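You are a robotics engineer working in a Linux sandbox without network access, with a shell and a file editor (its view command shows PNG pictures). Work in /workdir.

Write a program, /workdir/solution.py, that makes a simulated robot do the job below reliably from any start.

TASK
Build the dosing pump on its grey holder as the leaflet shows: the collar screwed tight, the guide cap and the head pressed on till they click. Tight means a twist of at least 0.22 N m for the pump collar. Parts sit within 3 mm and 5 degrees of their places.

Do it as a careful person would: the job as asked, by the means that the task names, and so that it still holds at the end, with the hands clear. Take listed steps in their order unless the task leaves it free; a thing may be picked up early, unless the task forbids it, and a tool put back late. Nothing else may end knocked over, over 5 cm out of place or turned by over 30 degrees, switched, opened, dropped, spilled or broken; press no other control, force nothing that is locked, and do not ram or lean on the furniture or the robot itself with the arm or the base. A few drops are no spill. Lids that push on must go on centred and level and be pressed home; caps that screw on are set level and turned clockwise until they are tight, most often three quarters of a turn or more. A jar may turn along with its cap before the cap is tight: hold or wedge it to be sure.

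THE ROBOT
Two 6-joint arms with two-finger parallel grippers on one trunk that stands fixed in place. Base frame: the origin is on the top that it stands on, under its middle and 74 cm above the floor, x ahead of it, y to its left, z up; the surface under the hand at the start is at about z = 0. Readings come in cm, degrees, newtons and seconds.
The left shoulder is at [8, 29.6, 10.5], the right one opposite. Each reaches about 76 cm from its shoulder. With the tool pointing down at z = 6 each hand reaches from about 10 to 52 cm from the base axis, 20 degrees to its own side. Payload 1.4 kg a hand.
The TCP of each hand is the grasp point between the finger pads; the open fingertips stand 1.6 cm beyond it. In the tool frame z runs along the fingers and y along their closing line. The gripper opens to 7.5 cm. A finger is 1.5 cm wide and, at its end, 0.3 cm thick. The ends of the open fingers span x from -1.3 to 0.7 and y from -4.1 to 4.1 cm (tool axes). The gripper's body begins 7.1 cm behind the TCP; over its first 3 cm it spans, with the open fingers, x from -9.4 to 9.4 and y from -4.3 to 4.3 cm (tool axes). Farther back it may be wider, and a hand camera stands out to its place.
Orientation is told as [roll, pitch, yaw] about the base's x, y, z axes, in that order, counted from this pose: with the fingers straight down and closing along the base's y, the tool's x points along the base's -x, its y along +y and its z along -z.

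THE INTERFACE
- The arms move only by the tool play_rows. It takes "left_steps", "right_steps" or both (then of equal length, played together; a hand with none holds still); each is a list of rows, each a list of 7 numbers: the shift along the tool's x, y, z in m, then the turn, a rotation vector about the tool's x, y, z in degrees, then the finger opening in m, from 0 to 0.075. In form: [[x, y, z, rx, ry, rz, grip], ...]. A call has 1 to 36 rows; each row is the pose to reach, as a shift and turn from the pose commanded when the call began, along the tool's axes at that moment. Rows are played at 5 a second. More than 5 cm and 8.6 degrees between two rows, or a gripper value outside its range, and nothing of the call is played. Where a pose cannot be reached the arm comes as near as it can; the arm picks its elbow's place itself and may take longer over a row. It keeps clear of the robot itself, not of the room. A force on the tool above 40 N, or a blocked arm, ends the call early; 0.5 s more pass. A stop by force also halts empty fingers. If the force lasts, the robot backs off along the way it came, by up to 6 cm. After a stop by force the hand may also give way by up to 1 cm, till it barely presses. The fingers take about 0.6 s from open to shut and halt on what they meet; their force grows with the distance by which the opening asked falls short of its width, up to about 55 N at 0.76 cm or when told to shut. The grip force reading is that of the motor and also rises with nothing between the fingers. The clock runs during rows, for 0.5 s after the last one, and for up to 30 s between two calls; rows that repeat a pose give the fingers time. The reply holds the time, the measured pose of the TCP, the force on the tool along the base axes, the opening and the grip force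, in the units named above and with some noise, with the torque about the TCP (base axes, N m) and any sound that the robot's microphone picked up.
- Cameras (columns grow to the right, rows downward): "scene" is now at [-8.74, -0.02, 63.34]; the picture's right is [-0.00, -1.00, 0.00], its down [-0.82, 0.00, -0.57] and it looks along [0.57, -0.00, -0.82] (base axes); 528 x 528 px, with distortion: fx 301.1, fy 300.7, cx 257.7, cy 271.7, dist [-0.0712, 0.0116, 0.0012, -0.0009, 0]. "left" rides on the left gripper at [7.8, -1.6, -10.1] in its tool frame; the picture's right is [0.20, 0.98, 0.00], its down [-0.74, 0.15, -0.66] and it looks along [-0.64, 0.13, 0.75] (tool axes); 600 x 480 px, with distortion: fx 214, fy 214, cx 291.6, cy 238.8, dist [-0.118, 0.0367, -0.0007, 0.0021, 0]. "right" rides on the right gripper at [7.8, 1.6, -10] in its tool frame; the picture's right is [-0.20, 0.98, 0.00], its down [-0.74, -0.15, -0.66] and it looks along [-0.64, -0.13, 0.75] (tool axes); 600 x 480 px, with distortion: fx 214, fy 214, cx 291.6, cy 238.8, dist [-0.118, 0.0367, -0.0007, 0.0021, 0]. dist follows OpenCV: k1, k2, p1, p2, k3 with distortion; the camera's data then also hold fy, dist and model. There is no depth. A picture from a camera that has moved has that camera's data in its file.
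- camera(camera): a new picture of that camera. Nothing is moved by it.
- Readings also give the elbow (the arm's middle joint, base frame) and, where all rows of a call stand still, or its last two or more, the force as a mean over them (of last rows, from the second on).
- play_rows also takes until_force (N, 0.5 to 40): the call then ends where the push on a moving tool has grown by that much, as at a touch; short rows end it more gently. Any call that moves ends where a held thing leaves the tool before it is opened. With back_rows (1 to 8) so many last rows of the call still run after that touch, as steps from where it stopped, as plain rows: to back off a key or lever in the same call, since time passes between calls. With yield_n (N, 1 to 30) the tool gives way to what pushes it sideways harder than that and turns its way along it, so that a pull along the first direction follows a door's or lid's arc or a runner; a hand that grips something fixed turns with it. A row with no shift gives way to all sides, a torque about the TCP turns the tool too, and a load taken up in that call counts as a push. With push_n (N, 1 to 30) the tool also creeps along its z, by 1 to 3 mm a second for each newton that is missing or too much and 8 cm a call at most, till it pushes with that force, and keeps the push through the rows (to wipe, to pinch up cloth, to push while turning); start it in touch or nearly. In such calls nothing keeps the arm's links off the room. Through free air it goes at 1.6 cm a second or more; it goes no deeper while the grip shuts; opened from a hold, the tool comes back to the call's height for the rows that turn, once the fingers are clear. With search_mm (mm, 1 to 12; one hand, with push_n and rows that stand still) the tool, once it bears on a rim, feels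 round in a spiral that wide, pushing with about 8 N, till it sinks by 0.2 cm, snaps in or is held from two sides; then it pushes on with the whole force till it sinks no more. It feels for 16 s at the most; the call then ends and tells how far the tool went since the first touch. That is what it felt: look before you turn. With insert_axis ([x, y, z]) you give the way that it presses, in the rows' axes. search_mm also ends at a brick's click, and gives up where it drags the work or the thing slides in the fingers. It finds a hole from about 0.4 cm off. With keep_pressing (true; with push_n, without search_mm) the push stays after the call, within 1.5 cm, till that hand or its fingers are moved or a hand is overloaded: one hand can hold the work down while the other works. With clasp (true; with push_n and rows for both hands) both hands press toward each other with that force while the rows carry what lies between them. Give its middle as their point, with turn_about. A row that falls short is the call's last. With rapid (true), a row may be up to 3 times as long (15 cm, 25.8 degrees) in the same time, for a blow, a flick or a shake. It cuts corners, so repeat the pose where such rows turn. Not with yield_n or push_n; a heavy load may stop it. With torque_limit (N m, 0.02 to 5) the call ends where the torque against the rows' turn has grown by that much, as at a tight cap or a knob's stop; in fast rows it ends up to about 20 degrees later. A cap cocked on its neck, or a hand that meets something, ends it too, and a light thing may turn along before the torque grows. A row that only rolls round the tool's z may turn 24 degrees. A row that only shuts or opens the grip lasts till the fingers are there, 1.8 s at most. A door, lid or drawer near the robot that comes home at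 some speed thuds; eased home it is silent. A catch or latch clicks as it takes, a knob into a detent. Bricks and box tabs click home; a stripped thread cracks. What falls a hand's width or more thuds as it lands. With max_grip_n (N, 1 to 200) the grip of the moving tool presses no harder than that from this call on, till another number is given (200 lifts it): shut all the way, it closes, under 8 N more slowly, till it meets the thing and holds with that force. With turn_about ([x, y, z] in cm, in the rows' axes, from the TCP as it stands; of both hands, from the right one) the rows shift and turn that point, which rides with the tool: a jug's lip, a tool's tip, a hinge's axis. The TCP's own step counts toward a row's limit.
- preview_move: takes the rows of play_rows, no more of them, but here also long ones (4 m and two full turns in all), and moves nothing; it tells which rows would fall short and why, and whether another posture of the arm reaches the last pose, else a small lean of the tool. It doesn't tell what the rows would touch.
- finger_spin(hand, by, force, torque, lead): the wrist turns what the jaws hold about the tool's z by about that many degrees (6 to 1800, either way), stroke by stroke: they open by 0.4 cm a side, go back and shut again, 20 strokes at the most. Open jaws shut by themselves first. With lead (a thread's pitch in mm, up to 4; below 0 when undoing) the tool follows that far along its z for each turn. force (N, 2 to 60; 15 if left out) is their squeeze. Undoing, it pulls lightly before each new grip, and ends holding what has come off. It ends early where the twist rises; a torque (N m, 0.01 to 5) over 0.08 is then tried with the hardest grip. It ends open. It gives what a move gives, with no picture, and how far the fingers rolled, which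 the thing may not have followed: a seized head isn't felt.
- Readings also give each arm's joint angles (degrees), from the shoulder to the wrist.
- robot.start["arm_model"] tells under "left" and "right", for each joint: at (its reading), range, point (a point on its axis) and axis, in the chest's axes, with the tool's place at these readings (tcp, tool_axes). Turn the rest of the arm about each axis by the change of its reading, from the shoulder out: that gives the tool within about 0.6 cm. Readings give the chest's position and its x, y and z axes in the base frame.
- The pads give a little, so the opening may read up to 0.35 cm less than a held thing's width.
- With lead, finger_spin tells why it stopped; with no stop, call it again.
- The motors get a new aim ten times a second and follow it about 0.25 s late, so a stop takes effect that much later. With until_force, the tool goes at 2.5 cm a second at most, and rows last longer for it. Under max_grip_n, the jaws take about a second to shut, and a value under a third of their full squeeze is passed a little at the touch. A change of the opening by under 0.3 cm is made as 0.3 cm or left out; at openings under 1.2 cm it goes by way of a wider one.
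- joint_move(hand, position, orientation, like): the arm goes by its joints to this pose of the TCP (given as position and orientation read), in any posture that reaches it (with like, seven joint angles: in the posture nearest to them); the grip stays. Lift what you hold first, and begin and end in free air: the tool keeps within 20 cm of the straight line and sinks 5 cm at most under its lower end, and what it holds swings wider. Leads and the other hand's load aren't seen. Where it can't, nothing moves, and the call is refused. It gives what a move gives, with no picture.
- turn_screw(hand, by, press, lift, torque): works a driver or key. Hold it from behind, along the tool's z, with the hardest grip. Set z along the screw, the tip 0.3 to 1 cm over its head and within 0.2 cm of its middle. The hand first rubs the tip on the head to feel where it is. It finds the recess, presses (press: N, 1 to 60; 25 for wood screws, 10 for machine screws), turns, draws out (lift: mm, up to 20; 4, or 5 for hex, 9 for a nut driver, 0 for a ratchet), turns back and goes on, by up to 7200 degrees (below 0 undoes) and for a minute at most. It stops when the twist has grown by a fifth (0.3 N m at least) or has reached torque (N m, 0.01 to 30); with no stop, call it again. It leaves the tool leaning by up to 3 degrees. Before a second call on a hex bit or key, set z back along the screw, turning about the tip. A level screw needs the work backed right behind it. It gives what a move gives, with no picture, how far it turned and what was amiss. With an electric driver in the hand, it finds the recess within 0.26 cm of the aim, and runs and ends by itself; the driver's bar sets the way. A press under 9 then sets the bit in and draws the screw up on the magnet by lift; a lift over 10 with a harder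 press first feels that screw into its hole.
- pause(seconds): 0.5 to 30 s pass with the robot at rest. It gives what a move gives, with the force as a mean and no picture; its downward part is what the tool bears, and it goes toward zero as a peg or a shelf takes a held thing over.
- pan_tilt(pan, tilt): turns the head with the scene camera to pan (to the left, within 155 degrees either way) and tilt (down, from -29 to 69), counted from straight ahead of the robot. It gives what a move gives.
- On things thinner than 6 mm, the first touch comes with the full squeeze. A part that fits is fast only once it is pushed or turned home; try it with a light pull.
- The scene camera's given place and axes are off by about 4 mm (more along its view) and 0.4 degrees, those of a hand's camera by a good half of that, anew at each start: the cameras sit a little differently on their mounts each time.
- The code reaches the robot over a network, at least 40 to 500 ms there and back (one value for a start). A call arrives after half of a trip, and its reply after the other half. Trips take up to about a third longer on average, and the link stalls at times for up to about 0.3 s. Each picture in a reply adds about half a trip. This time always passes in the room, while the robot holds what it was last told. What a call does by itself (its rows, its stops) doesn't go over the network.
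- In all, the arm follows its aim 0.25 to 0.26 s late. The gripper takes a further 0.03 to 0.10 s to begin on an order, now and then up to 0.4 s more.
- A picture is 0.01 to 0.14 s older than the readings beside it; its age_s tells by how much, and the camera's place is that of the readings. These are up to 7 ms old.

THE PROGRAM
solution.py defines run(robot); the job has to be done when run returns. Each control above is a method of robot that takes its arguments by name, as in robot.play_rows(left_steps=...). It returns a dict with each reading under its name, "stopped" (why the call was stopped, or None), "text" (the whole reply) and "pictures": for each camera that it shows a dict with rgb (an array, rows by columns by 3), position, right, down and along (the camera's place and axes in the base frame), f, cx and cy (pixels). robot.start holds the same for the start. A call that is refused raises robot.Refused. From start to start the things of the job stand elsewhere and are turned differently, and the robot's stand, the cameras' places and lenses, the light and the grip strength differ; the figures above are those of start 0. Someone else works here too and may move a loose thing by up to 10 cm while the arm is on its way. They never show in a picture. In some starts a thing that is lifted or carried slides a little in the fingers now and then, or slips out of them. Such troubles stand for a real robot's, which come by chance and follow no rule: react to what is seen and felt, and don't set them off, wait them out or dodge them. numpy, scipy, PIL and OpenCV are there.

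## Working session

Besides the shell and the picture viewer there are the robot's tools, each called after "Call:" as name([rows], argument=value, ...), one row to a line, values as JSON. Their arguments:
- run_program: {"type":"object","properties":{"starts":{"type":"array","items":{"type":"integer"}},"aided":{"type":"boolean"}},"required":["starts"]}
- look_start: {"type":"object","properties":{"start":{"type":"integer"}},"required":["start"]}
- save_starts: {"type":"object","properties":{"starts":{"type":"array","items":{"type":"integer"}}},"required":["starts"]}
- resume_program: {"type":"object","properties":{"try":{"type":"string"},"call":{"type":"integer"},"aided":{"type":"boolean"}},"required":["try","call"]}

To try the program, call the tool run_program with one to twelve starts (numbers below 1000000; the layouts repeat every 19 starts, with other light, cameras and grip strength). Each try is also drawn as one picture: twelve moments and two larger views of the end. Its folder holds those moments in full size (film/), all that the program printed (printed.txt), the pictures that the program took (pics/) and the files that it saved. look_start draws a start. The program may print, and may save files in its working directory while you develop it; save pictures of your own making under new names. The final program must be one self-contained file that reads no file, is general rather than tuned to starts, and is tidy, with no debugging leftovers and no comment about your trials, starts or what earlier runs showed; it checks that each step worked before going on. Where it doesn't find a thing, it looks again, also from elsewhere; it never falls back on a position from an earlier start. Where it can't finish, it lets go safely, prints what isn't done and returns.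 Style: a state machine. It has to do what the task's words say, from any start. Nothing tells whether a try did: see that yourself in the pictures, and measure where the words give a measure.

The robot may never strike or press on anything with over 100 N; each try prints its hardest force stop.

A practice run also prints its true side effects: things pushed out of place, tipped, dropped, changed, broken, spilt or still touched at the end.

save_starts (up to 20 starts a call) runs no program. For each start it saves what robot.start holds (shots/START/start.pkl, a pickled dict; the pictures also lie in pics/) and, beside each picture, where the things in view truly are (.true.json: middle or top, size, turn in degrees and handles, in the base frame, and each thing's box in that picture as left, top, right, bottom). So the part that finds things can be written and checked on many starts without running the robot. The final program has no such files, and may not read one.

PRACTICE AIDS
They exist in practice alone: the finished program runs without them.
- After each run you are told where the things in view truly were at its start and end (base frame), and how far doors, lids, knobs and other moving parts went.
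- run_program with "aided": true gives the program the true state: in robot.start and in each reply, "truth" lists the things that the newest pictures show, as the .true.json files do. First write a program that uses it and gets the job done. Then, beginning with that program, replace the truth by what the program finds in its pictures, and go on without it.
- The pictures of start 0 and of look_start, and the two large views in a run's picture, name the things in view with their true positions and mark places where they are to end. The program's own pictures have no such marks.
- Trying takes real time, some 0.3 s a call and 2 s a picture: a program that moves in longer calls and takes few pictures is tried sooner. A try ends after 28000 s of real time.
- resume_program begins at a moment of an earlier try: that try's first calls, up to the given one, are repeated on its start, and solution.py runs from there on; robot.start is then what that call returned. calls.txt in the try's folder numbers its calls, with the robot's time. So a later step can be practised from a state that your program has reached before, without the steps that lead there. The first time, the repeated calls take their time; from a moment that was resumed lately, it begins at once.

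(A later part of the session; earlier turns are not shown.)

```bash
cd /workdir && cat src/f_bench.py src/g_plan.py
```

```text
# ---------------------------------------------------------------- the bench and ways across it

# Cuts across a finger up to its heel, and the gripper's body with its camera, in the tool frame.
FINGER_ROOM = np.array(FINGER[:4] + [(-6.0, -9.2, 0.9, 2.3), (-7.1, -9.4, 0.9, 2.3)])[::-1]
LINK_RADIUS = 4.5
BODY_POINTS = np.array(list(itertools.product(np.linspace(-9.4, 9.4, 11), np.linspace(-4.3, 4.3, 6), (-7.1, -10, -13))))


def hand_points(opening):
    points = []
    for z in np.linspace(1.6, -7.1, 12):
        far, near, thickness = (np.interp(z, FINGER_ROOM[:, 0], FINGER_ROOM[:, i]) for i in (1, 2, 3))
        across = np.linspace(far, near, int(near - far) + 2)
        points += [(x, side * (opening / 2 + y), z) for x in across for side in (-1, 1) for y in (0, thickness)]
    return np.vstack([points, BODY_POINTS])


OPEN_HAND = hand_points(7.5)


class Post:
    """An upright obstacle: a rectangle with rounded corners, from the table up to a height."""

    def __init__(self, centre, top, radius=0.0, half=(0.0, 0.0), yaw=0.0):
        self.frame, self.top = Pose(np.r_[centre[:2], 0.0], about_z(yaw)), top
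        self.radius, self.half = radius, np.array(half)

    def distance(self, points):
        local = self.frame.to_local(points)
        out = np.abs(local[..., :2]) - self.half
        side = np.linalg.norm(np.maximum(out, 0), axis=-1) + np.minimum(out.max(-1), 0) - self.radius
        above = local[..., 2] - self.top
        return np.where((side > 0) & (above > 0), np.hypot(side, above), np.maximum(side, above))


class Wall:
    """A body of one convex solid, as an obstacle."""

    def __init__(self, body):
        self.pose, self.planes = body.pose, body.solids[0].planes

    def distance(self, points):
        return (self.pose.to_local(points) @ self.planes[:, :3].T + self.planes[:, 3]).max(-1)


def link_points(arm, q):
    """Points along the middle of an arm's links."""
    joints = arm.chain.frames(q)[1]
    return np.vstack([np.linspace(a, b, 6) for a, b in zip(joints[1:], joints[2:])])


def arm_clouds(arm):
    """Clouds of points whose convex outlines cover an arm in a picture."""
    ball = ALL_AROUND * (LINK_RADIUS + 1)
    joints, points = arm.chain.frames(arm.q)[1], hand_points(arm.opening)
    fingers, body = np.split(points, [-len(BODY_POINTS)])
    camera = np.vstack([arm.mount.p + 0.6 * ball, body])
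    plate = joints[0] * [1, 1, 0] + list(itertools.product((-5, 5), (-11, 11), (0, 1)))
    return [np.vstack([a + ball, b + ball]) for a, b in zip(joints, joints[1:])] + [plate] + [
        arm.pose.to_world(cloud) for cloud in (fingers[fingers[:, 1] < 0], fingers[fingers[:, 1] > 0], camera)]


class OtherArm:
    """An arm that stands still, as an obstacle."""

    def __init__(self, arm, q):
        self.hand = cKDTree(arm.pose_at(q).to_world(hand_points(arm.opening)))
        self.links = cKDTree(link_points(arm, q))

    def distance(self, points):
        return np.minimum(self.hand.query(points)[0] - 1.0, self.links.query(points)[0] - LINK_RADIUS)


def posts_of(body):
    """Posts that enclose a body, one for each of its solids."""
    posts = []
    for solid in body.solids:
        frame = body.pose * solid.frame
        if isinstance(solid, Hull):
            low, high = solid.corners.min(0), solid.corners.max(0)
            centre, half = frame.to_world((low + high) / 2), (high - low)[:2] / 2
            posts.append(Post(centre, frame.p[2] + high[2], 0, half, frame.yaw))
        elif isinstance(solid, Ball):
            posts.append(Post(frame.p, frame.p[2] + solid.radius, solid.radius))
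        else:
            radius, length = solid.a.max(0)
            a, b = frame.to_world([UP * solid.a[:, 1].min(), UP * length])
            top = max(a[2], b[2]) + radius * np.sin(np.radians(frame.tilt))
            posts.append(Post((a + b) / 2, top, radius, (np.linalg.norm((b - a)[:2]) / 2, 0), bearing(b - a)))
    return posts


MAST = [Post((0, 0), 70.0, 3.0), Post((0, 0), 3.5, 0.0, (6.0, 6.0))]
PLATES = [Post((6, y), 0.5, 0.0, (7.5, 12.0)) for y in (-30, 30)]
SHOULDERS = [Post((6, y), 15.0, 6.5) for y in (-30, 30)]
MAST_CLOUD = np.array(list(itertools.product((-6, 6), (-6, 6), (0, 10))))


class Bench:
    """What stands where."""

    def __init__(self):
        self.holder = self.tray = self.leaflet = None
        self.built, self.loose, self.strangers = [], {}, []

    @property
    def fixed(self):
        return [body for body in (self.holder, self.tray) if body] + self.built

    def _posts(self, bodies):
        bar = [Body("bar", self.tray.pose)] if self.tray else []
        return [post for body in bodies + bar for post in posts_of(body)]

    def _surroundings(self):
        return self.strangers + ([Wall(self.leaflet)] if self.leaflet else []) + MAST

    def on_pump(self, point):
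        return np.linalg.norm((point - self.holder.pose.p)[:2]) < 4.5 and point[2] > 1.5

    def obstacles(self, taken=None):
        """All but a part that is to be taken, and but the pump if that part is stuck on it."""
        fixed = [self.tray] if taken and self.on_pump(taken.pose.p) else self.fixed
        loose = [body for body in self.loose.values() if not taken or body.name != taken.name]
        return self._posts(fixed + loose) + self._surroundings()

    def places(self, radius, bodies=()):
        """The bench's spots, raised onto the boards, and at which of them a thing has room besides some bodies."""
        spots, free = SPOTS.copy(), np.ones(SPOTS.shape[:2], bool)
        for post in self._posts(self.fixed):
            if post.top < 2:
                over = post.distance(SPOTS - 9 * UP) < radius - 0.9
                spots[over, 2] = np.maximum(spots[over, 2], post.top)
        tall = [post for post in self._posts(self.fixed) if post.top >= 2]
        for obstacle in tall + [post for body in bodies for post in posts_of(body)] + self._surroundings() + PLATES:
            free &= obstacle.distance(SPOTS + 0.2 * UP) > radius - 0.5
        if self.leaflet:
            beyond, aside, _ = np.moveaxis(self.leaflet.pose.to_local(SPOTS), -1, 0)
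            free &= (beyond < 0) | (np.abs(np.abs(aside) - 31) < 7)
        return spots, free


def clearance(points, obstacles):
    return min((obstacle.distance(points).min() for obstacle in obstacles), default=np.inf)


def sweep(arm, start, end):
    """Joint readings along the direct way between two postures."""
    step = arm.pose_at(start).step_to(arm.pose_at(end))
    shift, angle = np.linalg.norm(step[:3]), np.degrees(np.linalg.norm(step[3:]))
    rows = max(shift / 3.0, angle / 5.5, np.abs(end - start).max() / 7)
    return [start + (end - start) * share for share in eased(int(rows) + 2)]


def raised(arm, pose, height):
    """The posture above a pose at some height, leaning the tool as far as that takes."""
    heading = bearing(-pose.R[:, 0])
    spot = np.r_[pose.p[:2], max(height, pose.p[2])]
    radial = arm.heading_to(spot)
    for axes in [pose.R] + [leaning(h, lean) for h in (heading, radial) for lean in (20, 28, 36, 44)]:
        q = arm.joints_for(Pose(spot, axes), margin=4.0)
        if q is not None:
            return q
    return None


def route(arm, goal, points, obstacles):
    """The simplest way to a pose on which the given points of the tool frame keep clear."""
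    end = arm.joints_for(goal)
    if end is None:
        raise Setback(f"the {arm.hand} hand cannot reach {np.round(goal.p)}")

    def room(path):
        cloud = np.array([arm.pose_at(q).to_world(points) for q in path])
        links = np.array([link_points(arm, q) for q in path])
        rooms = [np.minimum(obstacle.distance(cloud).min(1), obstacle.distance(links).min(1) - LINK_RADIUS)
                 for obstacle in obstacles]
        return np.min(rooms + [cloud[..., 2].min(1), [2.0 + arm.own_room(q) for q in path]], axis=0)

    def spare(path):
        """The least room beyond what is wanted, which is less only near tight ends."""
        away = np.linalg.norm([arm.pose_at(q).p - [arm.pose.p, goal.p] for q in path], axis=-1)
        return (room(path) - np.minimum(2.5, (at_ends - 0.3 + 0.3 * away).min(1))).min()

    at_ends, ways = room([arm.q, end]), []
    for height in (0, 12, 16, 20, 24):
        up, over = raised(arm, arm.pose, height), raised(arm, goal, height)
        for stops in ([up], [over], [up, over]) if height else ([],):
            if all(q is not None for q in stops):
                stops = [arm.q] + stops + [end]
                path = [q for a, b in zip(stops, stops[1:]) if np.abs(b - a).max() > 0.5 for q in sweep(arm, a, b)]
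                path = path or [end]
                ways.append((spare(path), path))
                if ways[-1][0] >= 0:
                    return path
    return max(ways, key=lambda way: way[0])[1]


# ---------------------------------------------------------------- the steps and their grasps

class Step(NamedTuple):
    part: str
    width: float    # across the place where the fingers take it
    tip: float      # height of the fingertips over its foot
    squeeze: float  # newtons
    over: float     # height of its foot when it is just clear of what is built so far
    entry: float    # ... when it has to be well centred
    seat: float     # ... to which it is lowered
    rest: float     # ... when it is in place; 0 if it drops out of sight
    aside: float = 0.0  # from its axis to the wall by which it is taken
    tilt: float = 0.0   # at which it rests if it has fallen
    waist: float = 0.0  # how far along its axis it is then taken; tip counts from there

    def frame(self, part):
        """The frame in which a grasp of the part, at some pose, is told."""
        return Pose(part.to_world(UP * self.waist)) if self.tilt else Pose(part.p, part.tipping)


STEPS = [
    Step("gasket", 0.6, -0.2, 12, 8.1, 8.1, 8.0, 8.0, aside=2.15),
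    Step("barrel", 3.52, 7.0, 25, 8.3, 8.3, 1.76, 1.8),
    Step("ball", 1.6, 0.25, 15, 10.1, 10.1, 10.1, 0),
    Step("cage", 2.95, 0.95, 15, 10.1, 10.1, 9.35, 0),
    Step("spring", 2.6, 1.7, 10, 10.1, 10.1, 8.7, 0),
    Step("piston", 1.3, 5.4, 25, 10.1, 10.1, 8.2, 7.85),
    Step("collar", 5.68, 0.75, 25, 15.7, 8.7, 7.55, 7.7),
    Step("cap", 4.2, 0.3, 40, 15.7, 14.5, 9.3, 9.3),
    Step("head", 3.96, 1.3, 40, 15.7, 15.6, 14.2, 13.95),
]
UPRIGHT = {step.part: step for step in STEPS}
FALLEN = {part: UPRIGHT[part]._replace(tip=-0.5, tilt=tilt, waist=waist, width=width) for part, tilt, waist, width in (
    ("barrel", 84, 3.2, 3.56), ("piston", 97, 3.3, 1.3), ("collar", 180, 0.85, 5.68), ("cap", 180, 0.5, 4.2),
    ("head", 180, 0.85, 2.68))}
PRESSED = ("cap", "head")
PLAY = {"piston": ((0.05, 0.05, 0.3), (2, 2, 0.1)), "head": (0.3, (4, 4, 5))}  # in shift and turn, when in place
PINCH = np.array([0.05, 0.0, 1.15])
TIP_CORNERS = np.array([(x, 0.0, z) for z, far, near, _ in FINGER[:2] for x in (far, near)])
BESIDE_FLANGE = 4.32  # an opening at which the fingertips clear the barrel's neck but cannot slip over its flange
FOUND = {"gasket": 0.45, "piston": 0.7}  # share of the outline that shows a part on the pump, where not the usual one
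# How far beside the middle a part is aimed, in turn, as long as it does not go on.
PROBES = np.array([(0, 0, 0), (0, 0, 0), (0.17, 0, 0), (-0.09, 0.15, 0), (-0.09, -0.15, 0)])
LOOK_HEIGHT = 4.5
MEETING = np.array([30.0, 0.0, 28.0])
LOOKOUTS = ((65, 18, 18), (30, 18, 18), (20, 29, 24), (-5, 20, 18))  # inwards of straight ahead, reach, lean
SPOUT_YAW = -90.0
GLANCES = ((0, 55), (12, 48), (-12, 62))  # pan and tilt of the head
PATIENCE = 12
SCREW_LEAN, STROKE, THREAD_PITCH = 15.0, 85.0, 0.38
TIGHT = 0.22  # N m
TIGHT_HEIGHT = 6.9


class Grasp(NamedTuple):
    arm: Arm
    heading: float
    lean: float
    opening: float
    aside: float = 0.0
    roll: float = 0.0

    def pose(self, step, part):
        """The tool's pose with its fingers at a part."""
        axes = turn(about_z(self.heading)[:, 0] * np.radians(self.roll)) @ leaning(self.heading, self.lean)
        overhang = -((TIP_CORNERS - PINCH) @ axes[2]).min() + 0.01 * abs(self.roll)
        return step.frame(part) * Pose(UP * (step.tip + overhang) - axes @ (PINCH + [0, self.aside, 0]), axes)


def carried(body, tool):
    """Where a body is in the tool frame. Any side of the ball may count as its foot."""
    in_hand = tool.inverse() * body.pose
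    if body.name == "ball":
        return Pose(in_hand.to_world(UP * BALL_RADIUS), leaning(0, 20).T) * Pose(-UP * BALL_RADIUS)
    return in_hand


def parked(arm, outwards):
    shoulder = arm.chain.points[0] * [1, 1, 0]
    heading = outwards * np.sign(shoulder[1])
    return Pose(shoulder + about_z(heading) @ [max(18, outwards / 3), 0, 24], leaning(heading, 30))


def stood(in_hand, foot, heading):
    """The upright pose of a held part with its foot at a point, when the hand has some heading."""
    return Pose(foot, about_z(heading + 90 - bearing(in_hand.R[1])))


def spares_spout(angle):
    """Whether the fingers keep off the head's spout when it points so far aside of the hand's heading."""
    return abs(abs(wrap(angle)) - 90) > 42


def grasps(arms, step, body, obstacles, failed):
    """The grasps that reach a part and keep clear of the rest, the best first; unlike ones that failed."""
    foot = step.frame(body.pose).p
    middle = foot + UP * max(step.tip, 0.8)
    near = [obstacle for obstacle in obstacles + SHOULDERS if obstacle.distance(foot[None])[0] < 20]
    openings = {min(step.width + spare, Arm.WIDEST) for spare in (2.2, 1.4, 0.8)}
    swept = {opening: np.vstack([hand_points(step.width), hand_points(opening)]) for opening in openings}
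    rolls = (0, -10, 10, -16, 16) if step.part == "ball" else (0,)
    options = []
    for arm in arms:
        radial = arm.heading_to(foot)
        along = wrap(bearing(body.pose.R[:, 2]) - radial + np.array([0, 180]))
        options += [Grasp(arm, radial + swing, *rest) for swing, *rest in itertools.product(
            along if step.tilt % 180 else range(-105, 106, 15), range(-8, 43, 5), openings,
            {step.aside, -step.aside}, rolls)]

    def effort(grasp):
        reach = np.linalg.norm((foot - grasp.arm.chain.points[0])[:2])
        swing = abs(grasp.heading - grasp.arm.heading_to(foot))
        tried = sum(other.arm is grasp.arm and abs(other.heading - grasp.heading) < 25 for other in failed)
        slant = (abs(grasp.lean - 20) + 3 * max(grasp.lean - 32, 0) + abs(grasp.roll)) / 15
        return swing / 60 + slant + max(reach - 32, 0) / 10 - grasp.opening / 2 + 0.8 * tried

    if step.part == "head" and not step.tilt:
        options = [grasp for grasp in options if spares_spout(body.pose.yaw - grasp.heading) and effort(grasp) < -1]
    queue = sorted((effort(grasp), i, False) for i, grasp in enumerate(options))
    while queue:
        cost, i, rated = heapq.heappop(queue)
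        grasp = options[i]
        tool = grasp.pose(step, body.pose)
        if not rated:
            points = tool.to_world(swept[grasp.opening])
            room = min(clearance(points, near), points[-len(BODY_POINTS):, 2].min())
            if step.aside and room <= 0.1:  # the tips may come to rest on what the part lies on
                points[:, 2] = np.maximum(points[:, 2], foot[2] + 0.2)
                room = 0.11 if clearance(points, near) > 0.1 else room
            if room > 0.1 and (points[:, 2].min() > 0 or not grasp.roll):
                sight = middle + np.arange(1.5, 10, 0.5)[:, None] * unit(tool.to_world(grasp.arm.mount.p) - middle)
                hidden = np.clip(0.8 - clearance(sight, near), 0, 1)
                heapq.heappush(queue, (cost + 3 * max(1.5 - room, 0) ** 2 + 3 * hidden, i, True))
        elif grasp.arm.reaches(tool, LOOK_HEIGHT):
            if clearance(link_points(grasp.arm, grasp.arm.joints_for(tool)), obstacles) > LINK_RADIUS:
                yield grasp


def meeting(giver, in_hand, taker, step):
    """The pose in which one hand holds a part out, and the other hand's grasp, in the part's frame."""
    held = cKDTree(in_hand.to_local(hand_points(giver.opening + 1.0)))
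    opening, ways, options = min(step.width + 1.8, Arm.WIDEST), [], []
    points = np.vstack([hand_points(step.width), hand_points(opening)])
    for grasp in (Grasp(taker, heading, lean, opening) for heading in range(0, 360, 30) for lean in (15, 28, 40)):
        room = held.query(grasp.pose(step, Pose()).to_world(points))[0].min()
        if room > 0.9 and (step.part != "head" or spares_spout(grasp.heading)):
            ways.append((min(room, 2.0) - grasp.lean / 100, grasp))
    for swing, lean, roll in itertools.product(range(-50, 51, 25), range(10, 111, 20), range(-90, 91, 30)):
        tool = Pose(MEETING, leaning(giver.heading_to(MEETING) + swing, lean) @ about_z(roll))
        ease = min(giver.leeway(tool), 20.0)
        for room, grasp in ways if ease else ():
            poses = (tool * in_hand * grasp.pose(step, Pose(UP * gap)) for gap in (0, LOOK_HEIGHT))
            options.append((min(ease, *map(taker.leeway, poses)) * room, tool, grasp))
    merit, tool, grasp = max(options, key=lambda option: option[0], default=(0, None, None))
    if not merit:
        raise Setback("the hands cannot meet")
    return tool, grasp
```

```bash
cd /workdir && sed -n 312,330p src/h_job.py; cat src/d_find.py
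```

```text
        self.park_both()
        self.scan([self.foreground(self.link.view("scene"))])
        return self.approach if self.step.part in self.bench.loose and not self.dropped else self.look_around

    def look_around(self):
        grounds = [self.foreground(self.link.view("scene"))]
        for arm in self.arms:
            shoulder = arm.chain.points[0] * [1, 1, 0]
            for inwards, reach, lean in LOOKOUTS:
                heading = (8 * (self.setbacks % 3) - inwards) * np.sign(shoulder[1])
                self.travel(arm, Pose(shoulder + about_z(heading) @ [reach, 0, 19], leaning(heading, lean)))
                view, share = self.sight_holder(arm, 12)
                if share < 0.45:
                    view.pose = arm.pose * arm.mount
                grounds.append(self.foreground(view))
            self.park(arm)
        self.scan(grounds)
        if self.step.part not in self.bench.loose:
            self.refuted.clear()


# ---------------------------------------------------------------- finding things

# A paint's colour on a wall and on a top, where the table's is 1, 1, 1.
LOOKS = np.array([{
    "wood": ((0.65, 0.42, 0.3), (1.05, 0.68, 0.42)), "grey": ((0.6, 0.62, 0.66), (0.8, 0.83, 0.88)),
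    "black": ((0.3, 0.3, 0.3), (0.3, 0.3, 0.3)), "white": ((1.05, 1.05, 1.05), (1.42, 1.42, 1.42)),
    "pale": ((1.22, 1.22, 1.22), (1.4, 1.4, 1.4)), "steel": ((0.78, 0.78, 0.78), (0.95, 0.95, 0.95)),
    "red": ((0.95, 0.22, 0.25), (1.3, 0.33, 0.37)), "blue": ((0.25, 0.55, 0.88), (0.45, 0.82, 1.27)),
    "hand": ((0.3, 0.3, 0.3), (0.3, 0.3, 0.3))}[paint] for paint in PAINTS])
COLOURED, PLAIN = ("collar", "cap", "head", "cage"), ("piston", "barrel", "gasket", "spring", "ball")
SURE, LIKELY, FAINT = 0.72, 0.48, 0.3
BENCH_LOW, BENCH_HIGH = np.array([2.0, -42.0]), np.array([58.0, 42.0])
SPOTS = np.stack(np.meshgrid(*map(np.arange, BENCH_LOW, BENCH_HIGH, (0.4, 0.4)), [0.0], indexing="ij"), -1)[:, :, 0]
LEAFLET = [Hull("white", [(x, y, z) for x, z in ((0, 0), (11.5, 27), (15, 0)) for y in (-21, 21)])]


def surface_points(solids):
    return np.vstack([solid.frame.to_world(solid.corners) for solid in solids])


def silhouette(view, clouds, margin):
    """A mask of the convex outlines of some clouds of points, grown by margin pixels."""
    mask = np.zeros(view.size[::-1], np.uint8)
    for cloud in clouds:
        uv = view.project(cloud)
        uv = uv[uv[:, 0] > -9e3].astype(np.int32)
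        if len(uv):
            cv2.fillConvexPoly(mask, cv2.convexHull(uv), 1)
    return cv2.dilate(mask, cv2.getStructuringElement(cv2.MORPH_ELLIPSE, (2 * margin + 1,) * 2)) > 0


def cut_out(image, corner, size):
    """A box of an image, empty where it overhangs."""
    return cv2.warpAffine(image, np.c_[np.eye(2), -corner], tuple(size), flags=cv2.INTER_NEAREST)


def on_table(view, uv, height=0.0):
    """The points at some height that pixels show; far off for those that look upwards."""
    rays = view.rays(uv)
    return view.pose.p + rays * ((height - view.pose.p[2]) / np.minimum(rays[:, 2], -1e-3))[:, None]


def within_bench(points, margin=0.0):
    return ((points[..., :2] > BENCH_LOW - margin) & (points[..., :2] < BENCH_HIGH + margin)).all(-1)


def find_leaflet(view):
    """The leaflet, by its foot: a long line beyond which the picture turns bright. None if there is none."""
    light = view.colour.mean(-1)

    def brightening(pose, across):
        x, y = np.meshgrid([0.7, -0.6, -1.2, -1.8], across)
        seen = sample(light, view.project(pose.to_world(np.stack([x, y, 0 * x], -1))))
        return seen[:, 0] - seen[:, 1:].max(1)

    lines = [Pose((x, 0, 0), about_z(yaw)) for x in np.arange(40, 64, 0.4) for yaw in range(-12, 13)]
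    steps = [np.percentile(brightening(line, np.arange(-18, 18.1, 1.0)), 30) for line in lines]
    line, step = lines[np.argmax(steps)], max(steps)
    if step < 0.03:
        return None
    across = np.arange(-40, 40.1, 0.5)
    middle = across[np.convolve(ramp(brightening(line, across), 0, step) - 0.5, np.ones(85), "same").argmax()]
    return Body("leaflet", line * Pose((-0.8, middle, 0)), LEAFLET)


def features(ratio, steel=0.0):
    """How a picture, scaled by its ground, departs from it: in colour and in fine ripple."""
    return np.dstack([blur(ratio, 0.7) - 1, 7 * np.maximum(ripple_of(ratio) + steel - 0.012, 0)]).astype(np.float32)


class Template:
    """A shape drawn into a small box of a view."""

    def __init__(self, view, body, low, high):
        grid = np.stack(np.meshgrid(*map(np.arange, low, high)), -1)
        rays = view.rays(grid)
        far, _, self.paint, _ = (a.reshape(grid.shape[:2]) for a in cast([body], view.pose.p, rays))
        points = rays.reshape(grid.shape[:2] + (3,)) * np.minimum(far, 1e3)[..., None]
        down, right = (np.diff(points, axis=axis, prepend=0, append=0) for axis in (0, 1))
        steps = [np.where(np.linalg.norm(a, axis=-1, keepdims=True) < np.linalg.norm(b, axis=-1, keepdims=True), a, b)
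                 for a, b in ((down[:-1], down[1:]), (right[:, :-1], right[:, 1:]))]
        top = np.abs(unit(np.cross(*steps))[..., 2:])
        self.colour = LOOKS[self.paint, 0] * (1 - top) + LOOKS[self.paint, 1] * top
        self.window = cv2.dilate((self.paint != NOTHING).astype(np.float32), np.ones((3, 3)), iterations=4)

    def features(self, ground):
        ratio = np.where(self.paint[..., None] == NOTHING, 1.0, self.colour / ground)
        return features(blur(ratio, 0.8), 0.06 * blur(self.paint == PAINTS.index("steel"), 1.0))


class Sighting(NamedTuple):
    score: float
    body: Body


class Foreground:
    """What a view shows in front of the table, the boards and the leaflet, where no clouds of points hide it."""

    def __init__(self, view, clouds, boards, sheets):
        self.view, colour = view, view.colour
        self.open = ~silhouette(view, clouds, 3)
        coarse = np.stack(np.meshgrid(*[np.arange(1.5, size, 4) for size in view.size]), -1)
        near = within_bench(on_table(view, coarse), 12.0).reshape(coarse.shape[:2])
        self.open &= cv2.resize(near.astype(np.uint8), tuple(view.size), interpolation=cv2.INTER_NEAREST) > 0
        light = colour.mean(-1)
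        plain = (np.ptp(colour, axis=-1) < 0.25 * light) & (light > 0.5)
        self.bare = ~silhouette(view, boards + sheets, 3)
        inner = np.ones((7, 7), bool)
        board = ndimage.binary_erosion(silhouette(view, boards, 0), inner[2:, 2:])
        sheet = ndimage.binary_erosion(silhouette(view, sheets, 0), inner)
        sheet &= ndimage.binary_erosion(plain & (light > 0.75), inner[4:, 4:])
        self.grounds, self.features = [], np.zeros(colour.shape[:2] + (4,), np.float32)
        for area, typical in ((self.bare, plain), (board, paint_match("wood", colour) > 0.5), (sheet, plain)):
            usual = area & typical & self.open
            if usual.sum() > 100:
                self.features[area] = features(self._over_ground(usual))[area]
                self.grounds.append((area, np.median(colour[usual], axis=0)))

    def _over_ground(self, usual):
        """The picture divided by the smooth colour of some of its pixels, odd ones left out."""
        colour, weight = self.view.colour, usual
        mean = np.r_[np.median(colour[usual], axis=0), 1.0].astype(np.float32)
        for tolerance in (0.2, 0.1, 0.1):
            small = cv2.resize(np.dstack([colour, np.ones_like(usual)]) * weight[..., None], None, fx=0.25, fy=0.25,
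                               interpolation=cv2.INTER_AREA)
            small = cv2.resize(blur(small, 2.5) + 0.02 * blur(small, 8.0) + 1e-4 * mean, tuple(self.view.size))
            ratio = colour / small[..., :3] * small[..., 3:]
            weight = usual & (np.abs(ratio.mean(-1) - 1) < tolerance)
        return ratio

    def close(self, body):
        """Leave out a body that has been recognised."""
        self.open &= ~silhouette(self.view, body.clouds, 1)

    def tiles(self, paint, size):
        """Middles of the squares of the picture in which something of a paint may be."""
        colour, vivid = self.view.colour, paint in ("red", "blue", "wood")
        fitting = paint_match(paint, colour) > 0.7 if vivid else np.ptp(colour, axis=-1) < 0.3
        rows, columns = np.nonzero(fitting & self.open & (np.linalg.norm(self.features, axis=-1) > 0.17))
        squares, counts = np.unique(np.c_[columns, rows] // size, axis=0, return_counts=True)
        return squares[counts > 5] * size + size // 2

    def _scores(self, template, corner, span):
        """How well the template fits, from 0 to 1, at each shift up to span pixels."""
        box = (corner - span, np.add(template.window.shape[::-1], 2 * span))
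        sums = np.zeros((4, 2 * span + 1, 2 * span + 1))
        for area, ground in self.grounds:
            weight = np.float32(cut_out(np.uint8(area & self.open), *box))
            if weight.any():
                seen, expected = cut_out(self.features, *box) * weight[..., None], template.features(ground)
                sums += [cv2.matchTemplate(image, kernel, cv2.TM_CCORR) for image, kernel in (
                    (seen, expected), ((seen ** 2).sum(-1), template.window),
                    (weight, (expected ** 2).sum(-1)), (weight, np.float32(template.paint != NOTHING)))]
        shared, there, wanted, shown = np.maximum(sums, 1e-3)
        likeness = shared / np.sqrt((there + 0.002 * template.window.sum()) * wanted)
        uncovered = ramp(shown / (template.paint != NOTHING).sum(), 0.15, 0.75)
        return likeness * ramp(shared / wanted, 0.1, 0.5) * uncovered ** 0.5

    def likeness(self, name, stance, spots, span=22):
        """How much the picture looks like a shape with its middle over each spot, and how much of that it shows."""
        view, points = self.view, stance.to_world(surface_points(SHAPES[name]))
        lift, scores = UP * (points[:, 2].max() / 2), np.zeros(view.size[::-1] + 2 * span + 1, np.float32)
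        for pixel in self.tiles(SHAPES[name][0].paint, 2 * span):
            spot = on_table(view, pixel, lift[2])[0] - lift
            uv = view.project(points + spot)
            low, high = np.floor(uv.min(0)).astype(int) - 4, np.ceil(uv.max(0)).astype(int) + 5
            if within_bench(spot, 12.0) and (high - low).max() < 170:
                template = Template(view, Body(name, stance.shifted(spot)), low, high)
                rows, columns = (slice(middle - span, middle + span + 1) for middle in pixel[::-1])
                scores[rows, columns] = self._scores(template, low, span)
        uv = view.project(spots + lift)
        shown = sample(blur(self.open, 2.0), uv) * view.shows(uv)
        return sample(scores, uv) * shown, shown

    def contours(self, name, spots):
        """The same by edges alone, for an upright round shape whose colour says little."""
        view, body = self.view, Body(name, Pose())
        dy, dx = np.gradient(blur(np.log(view.colour.mean(-1) + 0.02), 0.6))
        grain = blur(np.dstack([dy * dy - dx * dx, -2 * dx * dy]) / (dx * dx + dy * dy + 0.008 ** 2)[..., None], 0.8)
        grain = np.float32(np.dstack([grain, np.ones_like(dx)]) * self.open[..., None])
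        away = (spots - view.pose.p) * [1, 1, 0]
        bands = np.round(7 * np.log(np.maximum(np.linalg.norm(away, axis=-1), 5)))
        bands *= view.shows(view.project(spots + 5 * UP))
        score, shown = np.zeros((2,) + bands.shape)
        for band in np.unique(bands[bands > 0]):
            eye, here = np.array([-np.exp(band / 7), 0, view.pose.p[2]]), bands == band
            points, tangents = map(np.vstack, zip(*[solid.edges(eye, 0.9) for solid in body.solids]))
            aside = 0.03 * unit(np.cross(tangents, points - eye))
            depths = [cast([body], eye, unit(points + side - eye))[0] for side in (aside, -aside)]
            near, far = np.sort(depths, axis=0) - np.linalg.norm(points - eye, axis=1)
            rim, ahead = (np.abs(near) < 0.4) & (far > 1), unit(away[here])
            axes = np.stack([ahead, np.cross(UP, ahead), 0 * ahead + UP], 1)
            points = spots[here, None] + points[rim] @ axes
            uv = view.project(points)
            u, v = np.moveaxis(unit(view.project(points + 0.05 * tangents[rim] @ axes) - uv), -1, 0)
            seen = sample(grain, uv) * view.shows(uv)[..., None]
            score[here] = 1.35 * (seen[..., 0] * (u * u - v * v) + seen[..., 1] * 2 * u * v).mean(1)
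            shown[here] = seen[..., 2].mean(1)
        return score, shown

    def close_strangers(self):
        """Leave out the coloured things that are left, and tell their centres, radii and heights."""
        view, things = self.view, []
        colour, eye = view.colour, view.pose.p
        vivid = self.open & self.bare & (np.ptp(colour, axis=-1) > 0.6 * colour.mean(-1) + 0.1)
        self.open &= ~ndimage.binary_dilation(vivid, iterations=4)
        for hue in range(3):
            labels, _ = ndimage.label(ndimage.binary_closing(vivid & (colour.argmax(-1) == hue), iterations=2))
            for label in np.flatnonzero(np.bincount(labels.ravel())[1:] > 20) + 1:
                spots = on_table(view, np.argwhere(labels == label)[:, ::-1]) - eye
                ranges, angles = np.hypot(*spots.T[:2]), np.arctan2(spots[:, 1], spots[:, 0])
                radius = np.ptp(angles) * ranges.min() / 2 + 0.2
                centre = eye + about_z(np.degrees(angles.min() + angles.max()) / 2)[:, 0] * (ranges.min() + radius)
                height = eye[2] * (1 - (ranges.min() + radius) / ranges.max())
                if radius < 6 and within_bench(centre, 4.0):
                    things.append((centre, radius + 0.6, 1.3 * height + 1.0))
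        return things


def uppermost(view, axis):
    """What a view down the barrel shows last put into it, by the colours along some circles."""
    def circles(height, radii, image=view.colour):
        angle = np.linspace(0, 2 * np.pi, 72, endpoint=False)
        around = np.reshape(radii, (-1, 1, 1)) * np.c_[np.cos(angle), np.sin(angle), 0 * angle]
        return sample(image, view.project(axis + height * UP + around))

    def red_share(colour):
        return np.mean(colour[..., 0] - colour[..., 1] > 0.15 * colour.mean(-1))

    rim = circles(MOUTH, 1.69)
    white, cage = np.median(rim), red_share(circles(4.6, (0.55, 0.65, 0.75))) > 0.45
    across = circles(7.6, np.arange(0.85, 1.56, 0.05)).mean(-1) / white
    valleys = np.maximum(np.minimum.accumulate(across), np.minimum.accumulate(across[::-1])[::-1])
    coils = np.median((across - valleys).max(0)) > 0.12
    crossed = np.percentile(circles(MOUTH, (1.69, 1.8, 2.0), view.ripple), 85) > 0.08 * white
    if red_share(rim) > 0.15 or coils and (crossed or not cage):
        return "blocked"
    if cage:
        return "spring" if coils else "cage"
    return "ball" if np.median(circles(3.5, 0.55)) < 0.6 * white else "nothing"


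def radius_of(name):
    return np.linalg.norm(surface_points(SHAPES[name][:1])[:, :2], axis=1).max()


def height_of(name):
    return surface_points(SHAPES[name])[:, 2].max()


def stances(name, tilt):
    """The poses in which a shape may rest at some tilt, with its middle over the origin."""
    tipped = Pose(R=turn([0, np.radians(tilt), 0]))
    if tilt:
        points = tipped.to_world(surface_points(SHAPES[name]))
        tipped.p = -np.array([tipped.R[0, 2] * height_of(name) / 2, 0, points[:, 2].min()])
    return [Pose(R=about_z(yaw)) * tipped for yaw in range(0, 360, 15 if name == "head" or tilt % 180 else 360)]


def aim_spout(head, views):
    """Turn the head to where the views show its spout, unless that is about where it points already."""
    poses = [head.pose * Pose(R=about_z(yaw)) for yaw in range(0, 360, 2)]
    spout = np.linspace((3.4, 0, 2.2), (6.0, 0, 2.2), 8)
    points, blue = np.array([pose.to_world(spout) for pose in poses]), 0
    for view in views:
        uv = view.project(points)
        blue += np.where(view.shows(uv), paint_match("blue", sample(view.colour, uv)), 0.3).mean(1)
    blue = ndimage.gaussian_filter1d(blue, 2.0, mode="wrap")
    if blue.max() > blue[0] + 0.15:
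        head.pose = poses[blue.argmax()]


def standing(body, askew=False):
    """The belief that a body rests about where it was seen; if it may be askew, also at another height and tilt."""
    pose, spin = body.pose, 15 if body.name == "head" else 0.1
    if askew:
        middle = UP * height_of(body.name) / 2
        return Prior(body, pose, 1.5 - 1.2 * np.abs(pose.R[2]), (10, 10, spin), pose.R, pivot=middle)
    return Prior(body, pose, (1.5, 1.5, 0.02), (0.1, 0.1, spin))


def best_stance(view, body, tilts):
    """Of the ways in which a shape may rest where a body is, the one whose outline fits a close picture best."""
    middle, sightings = body.pose.to_world(UP * height_of(body.name) / 2), []
    floor = np.vstack(body.clouds)[:, 2].min()
    for stance in itertools.chain(*(stances(body.name, tilt) for tilt in tilts)):
        guess = Body(body.name, stance.shifted(np.r_[middle[:2], floor]))
        shifts = {(view, guess): Outline(view, [guess]).best_shift(view, 24)}
        share, count = fit([view], [guess], [standing(guess, askew=True)], (7, 5, 3, 2, 2), shifts)[view, guess]
        sightings.append(Sighting(share * count / (count + 8), guess))
    return max(sightings, key=lambda sighting: sighting.score)


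def locate(grounds, name, spots, free, tilt=0):
    """The free spot at which the views agree best that a shape is, upright or fallen to some tilt."""
    best, by_edges = Sighting(0.0, None), name == "barrel" and not tilt
    for stance in stances(name, tilt):
        scores, shown = np.swapaxes([ground.contours(name, spots) if by_edges else ground.likeness(name, stance, spots)
                                     for ground in grounds], 0, 1)
        nearby, shown = ndimage.maximum_filter([scores, shown], (1, 1, 3, 3)).sum(1)
        merit = (0.9 * nearby + 0.1 * scores.sum(0)) / np.maximum(shown, min(len(grounds), 2)) * free
        at = np.unravel_index(merit.argmax(), merit.shape)
        if merit[at] > best.score:
            best = Sighting(merit[at], Body(name, stance.shifted(spots[at])))
    if best.body and name == "head":
        aim_spout(best.body, [ground.view for ground in grounds])
    return best
```

```bash
cd /workdir && cat dev/harness.py dev/stub.py; cat solution.py >/dev/null; tail -n +395 runs/043_start203/calls.txt | cut -c1-170 | sed -n 60,140p
```

```text
"""dev wrapper: logs calls, fits; checkpoints at each state; optional truth for finding"""
import resource, lib, pickle, os, time, traceback, copy
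from lib import *
class Proxy:
    def __init__(s,robot,n=0): s.r=robot; s.start=robot.start; s.Refused=robot.Refused; s.n=n; s.log=open('log.pkl','wb'); s.truth={}; s.note(robot.start)
    def note(s,r):
        for t in r.get('truth') or []:
            if t['name']!='leaflet' or t['centre'][1]<40: s.truth[t['name']]=t
    def __getattr__(s,name):
        def f(**k):
            r=getattr(s.r,name)(**k); s.n+=1; s.note(r)
            pickle.dump([(s.n,name,k,dict(r))],s.log); s.log.flush()
            extra=[l for l in r['text'].split('\n') if l.split(':')[0] not in KNOWN and 'joints allow' not in l and l!='taken']
            if r['stopped'] or extra: print(f'   [{s.n} {name}]',r['stopped'],extra)
            return r
        return f
KNOWN={'time_s','chest position','chest axes','head pan, tilt'}|{h+'_'+k for h in('left','right') for k in('position','orientation','force','ft_torque','opening','finger_force','joint angles','elbow','mean force')}
G={'px':None,'k':0,'state':'','draw':True,'job':None}
_fit=lib.fit
def fit_logged(views,bodies,priors,*a,**k):
    sup=_fit(views,bodies,priors,*a,**k)
    if G['draw'] and any(b.name not in('holder','tray','fingers') and b not in G['job'].bench.built for b in bodies):
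        t=time.process_time(); os.makedirs('fits',exist_ok=True); G['k']+=1
        ims=[overlay(v,bodies,420,span=2) for v in views]
        lab=[' '.join(f'{b.name[:4]}{sup[v,b][0]*100:.0f}' for b in bodies if (v,b) in sup and sup[v,b][1]) for v in views]; G['sup']=sup
        sheet(ims,len(ims),f"fits/{G['px'].n:04d}_{G['state']}_{G['k']}.jpg",lab)
    return sup
lib.fit=fit_logged
def wrap_method(cls,name,after):
    f=getattr(cls,name)
    def g(self,*a,**k):
        r=f(self,*a,**k); after(self,r,*a,**k); return r
    g.__name__=name; setattr(cls,name,g)
def true_of(name):
    n={v:k for k,v in TN.items()}[name]; t=G['px'].truth.get(n)
    return t and f"true {t['centre']} tilt {t['tilt']} z {t['foot_top_z']}"+(f" yaw {t['yaw']}" if name=='head' else '')
def save_job(job,state):
    r=job.link.robot; rd=job.link.reading; job.link.robot=None; job.link.reading={k:v for k,v in rd.items() if k!='pictures'}
    os.makedirs('ck',exist_ok=True); pickle.dump((job,state,G['px'].truth),open(f"ck/{G['px'].n}.pkl",'wb')); job.link.robot=r; job.link.reading=rd
def drive(robot,resume=None,stop=None,state=None,setup=None,quiet=False):
    out=sys.stdout
    if quiet: sys.stdout=open('out.txt','w',buffering=1)
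    if resume:
        run,n=resume; px=Proxy(robot,n); job,name,truth=pickle.load(open(glob.glob(f'/workdir/runs/{run}*/ck/{n}.pkl')[0],'rb')); job.link.robot=px; upgrade(job)
        px.truth={**truth,**px.truth}; name=state or name
    else:
        px=Proxy(robot); job=lib.Job(px); name='start'
    G['px']=px; G['job']=job
    if setup: setup(job)
    try:
        while name:
            G['state']=name+'_'+(job.todo[0].part if job.todo else ''); save_job(job,name)
            print(f"== {px.n} t={job.link.reading['time_s']} cpu={time.process_time():.0f}/{resource.getrusage(0).ru_maxrss>>10} {G['state']}")
            if stop and stop(job,name): break
            nxt=job.advance(getattr(job,name)) if hasattr(job,'advance') else getattr(job,name)()
            name=nxt.__name__ if nxt else None
    except Exception: print(traceback.format_exc()[-1500:])
    finally:
        px.log.close(); sys.stdout=out
        if quiet:
            L=open('out.txt').read().split('\n'); print(*[l[:150] for l in L if l and (l[0] not in ' =' or 'File' in l)][:14],'END',G['state'],sep='\n')
    return job
def verbose():
    J=lib.Job
    wrap_method(J,'measure_held',lambda s,r,**k:print('  held',s.held.pose.p-s.on_axis(0),f'tilt {s.held.pose.tilt:.1f} yaw {s.held.pose.yaw:.0f} sup',np.array([v[0] for k,v in G.get('sup',{}).items() if k[1] is s.held]),'in',s.in_hand.p,f'o {s.arm.opening}','F',s.link.reading[s.arm.hand+'_force'],true_of(s.held.name)))
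    wrap_method(J,'sight_part',lambda s,r,arm,b,*a:print('  part',b.item.pose.p,f't{b.item.pose.tilt:.0f} sup {r:.2f} toolerr',s.arm.pose.p-s.grasp.pose(s.step,b.item.pose).p,true_of(b.item.name)))
    wrap_method(J,'inspect',lambda s,r:(lambda b:print('  stance',b.pose.to_world(UP*height_of(b.name)/2),f't{b.pose.tilt:.0f} y{bearing(b.pose.R[:,2]):.0f}',true_of(b.name)))(s.bench.loose[s.step.part]))
    wrap_method(J,'approach',lambda s,r:s.grasp and print('  grasp',s.arm.hand,np.array(s.grasp[1:]),'radial',round(s.arm.heading_to(s.arm.pose.p))))
    wrap_method(lib.Arm,'calibrate',lambda s,r,*a:print('  cal',s.hand,s.offsets,s.base_shift,f'max {r:.1f}'))
    wrap_method(lib.Arm,'set_grip',lambda s,r,*a:print('  grip',a,s.opening,s.link.reading[s.hand+'_finger_force']))
    wrap_method(lib.Arm,'slide',lambda s,r,g,*a,**k:print('     slide err',s.pose.p-g.p))
    wrap_method(lib.Arm,'nudge',lambda s,r,p,g,ax,*a,**k:print('     nudge err',(s.pose.to_world(p)-g)[ax]))

    wrap_method(J,'scan',lambda s,r,g,**k:print('  scan',len(g),' '.join(f"{n[:4]}({b.pose.p[0]:.0f},{b.pose.p[1]:.0f})" for n,b in s.bench.loose.items())))
    wrap_method(J,'sight_on_pump',lambda s,r,h:print('  built',r.body.name,r.body.pose.p-s.on_axis(0),f'tilt {r.body.pose.tilt:.1f} yaw {r.body.pose.yaw:.1f} {r.score:.2f}',true_of(r.body.name)))
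    wrap_method(lib.Arm,'anchor',lambda s,r:print('     anchor',s.hand))
    wrap_method(J,'note',lambda s,r,e:isinstance(e,ValueError) and print(traceback.format_exc()[-900:]))
    wrap_method(J,'stroke',lambda s,r,*a,**k:s.arm.grip==0 and print('   stroke',f'{s.swing:.1f} twist {s.twist:.2f} free {np.median(s.free_twists or [0]):.2f}',s.bench.built[-1].pose.p-s.on_axis(0),true_of('collar')))
    wrap_method(J,'sight_stem',lambda s,r:print('  stem',r-s.on_axis(0),true_of('piston')))
    wrap_method(lib.Arm,'follow',lambda s,r,*a,**k:k.get('load') is not None and print('   load',k['load'][2],(s.pose*G['job'].in_hand).p-G['job'].on_axis(0),round((s.pose*G['job'].in_hand).tilt,1),r[s.hand+'_force']))
    wrap_method(J,'sight_barrel',lambda s,r:print('  inside',r))
import sys
sys.path.insert(0,'/workdir/dev')
from harness import *
def run(robot):
    verbose(); drive(robot,quiet=True)
454 698.8 s camera
455 698.9 s camera
456 701.1 s play_rows
457 702.6 s play_rows
458 704.2 s play_rows
459 706.0 s play_rows
460 707.9 s play_rows
461 708.7 s joint_move
462 710.1 s play_rows
463 710.2 s camera
464 710.3 s camera
465 712.6 s play_rows
466 714.4 s play_rows
467 714.5 s camera
468 714.6 s camera
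469 720.8 s play_rows
470 724.5 s play_rows
471 724.5 s camera
472 731.9 s play_rows
473 732.0 s camera
474 734.1 s play_rows
475 734.2 s camera
476 736.0 s play_rows
477 736.0 s camera
478 737.8 s play_rows
479 737.9 s camera
480 740.6 s play_rows
481 742.6 s play_rows
482 745.1 s play_rows
483 745.9 s joint_move
484 747.3 s play_rows
485 750.7 s play_rows
486 754.3 s play_rows
487 754.4 s camera
488 754.5 s camera
489 760.9 s play_rows
490 764.5 s play_rows
491 764.6 s camera
492 765.6 s camera
493 766.6 s joint_move
494 770.2 s play_rows
495 770.3 s camera
496 773.4 s play_rows
497 773.5 s camera
498 776.0 s play_rows
499 776.1 s camera
500 778.7 s play_rows
501 778.7 s camera
502 780.9 s play_rows
503 784.5 s play_rows
504 784.5 s camera
505 787.8 s play_rows
506 787.9 s camera
507 790.4 s play_rows
508 790.5 s camera
509 793.0 s play_rows
510 793.1 s camera
511 795.1 s play_rows
512 825.7 s play_rows
513 825.7 s camera
514 830.2 s play_rows
515 833.8 s play_rows
516 833.9 s camera
517 833.9 s camera
518 840.2 s play_rows
519 843.8 s play_rows
520 843.9 s camera
521 844.7 s camera
522 849.0 s play_rows
523 849.0 s camera
524 852.1 s play_rows
525 852.2 s camera
526 854.9 s play_rows
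527 854.9 s camera
528 857.6 s play_rows
529 857.7 s camera
530 859.8 s play_rows
531 863.9 s play_rows
532 863.9 s camera
533 867.1 s play_rows
534 867.1 s camera
```

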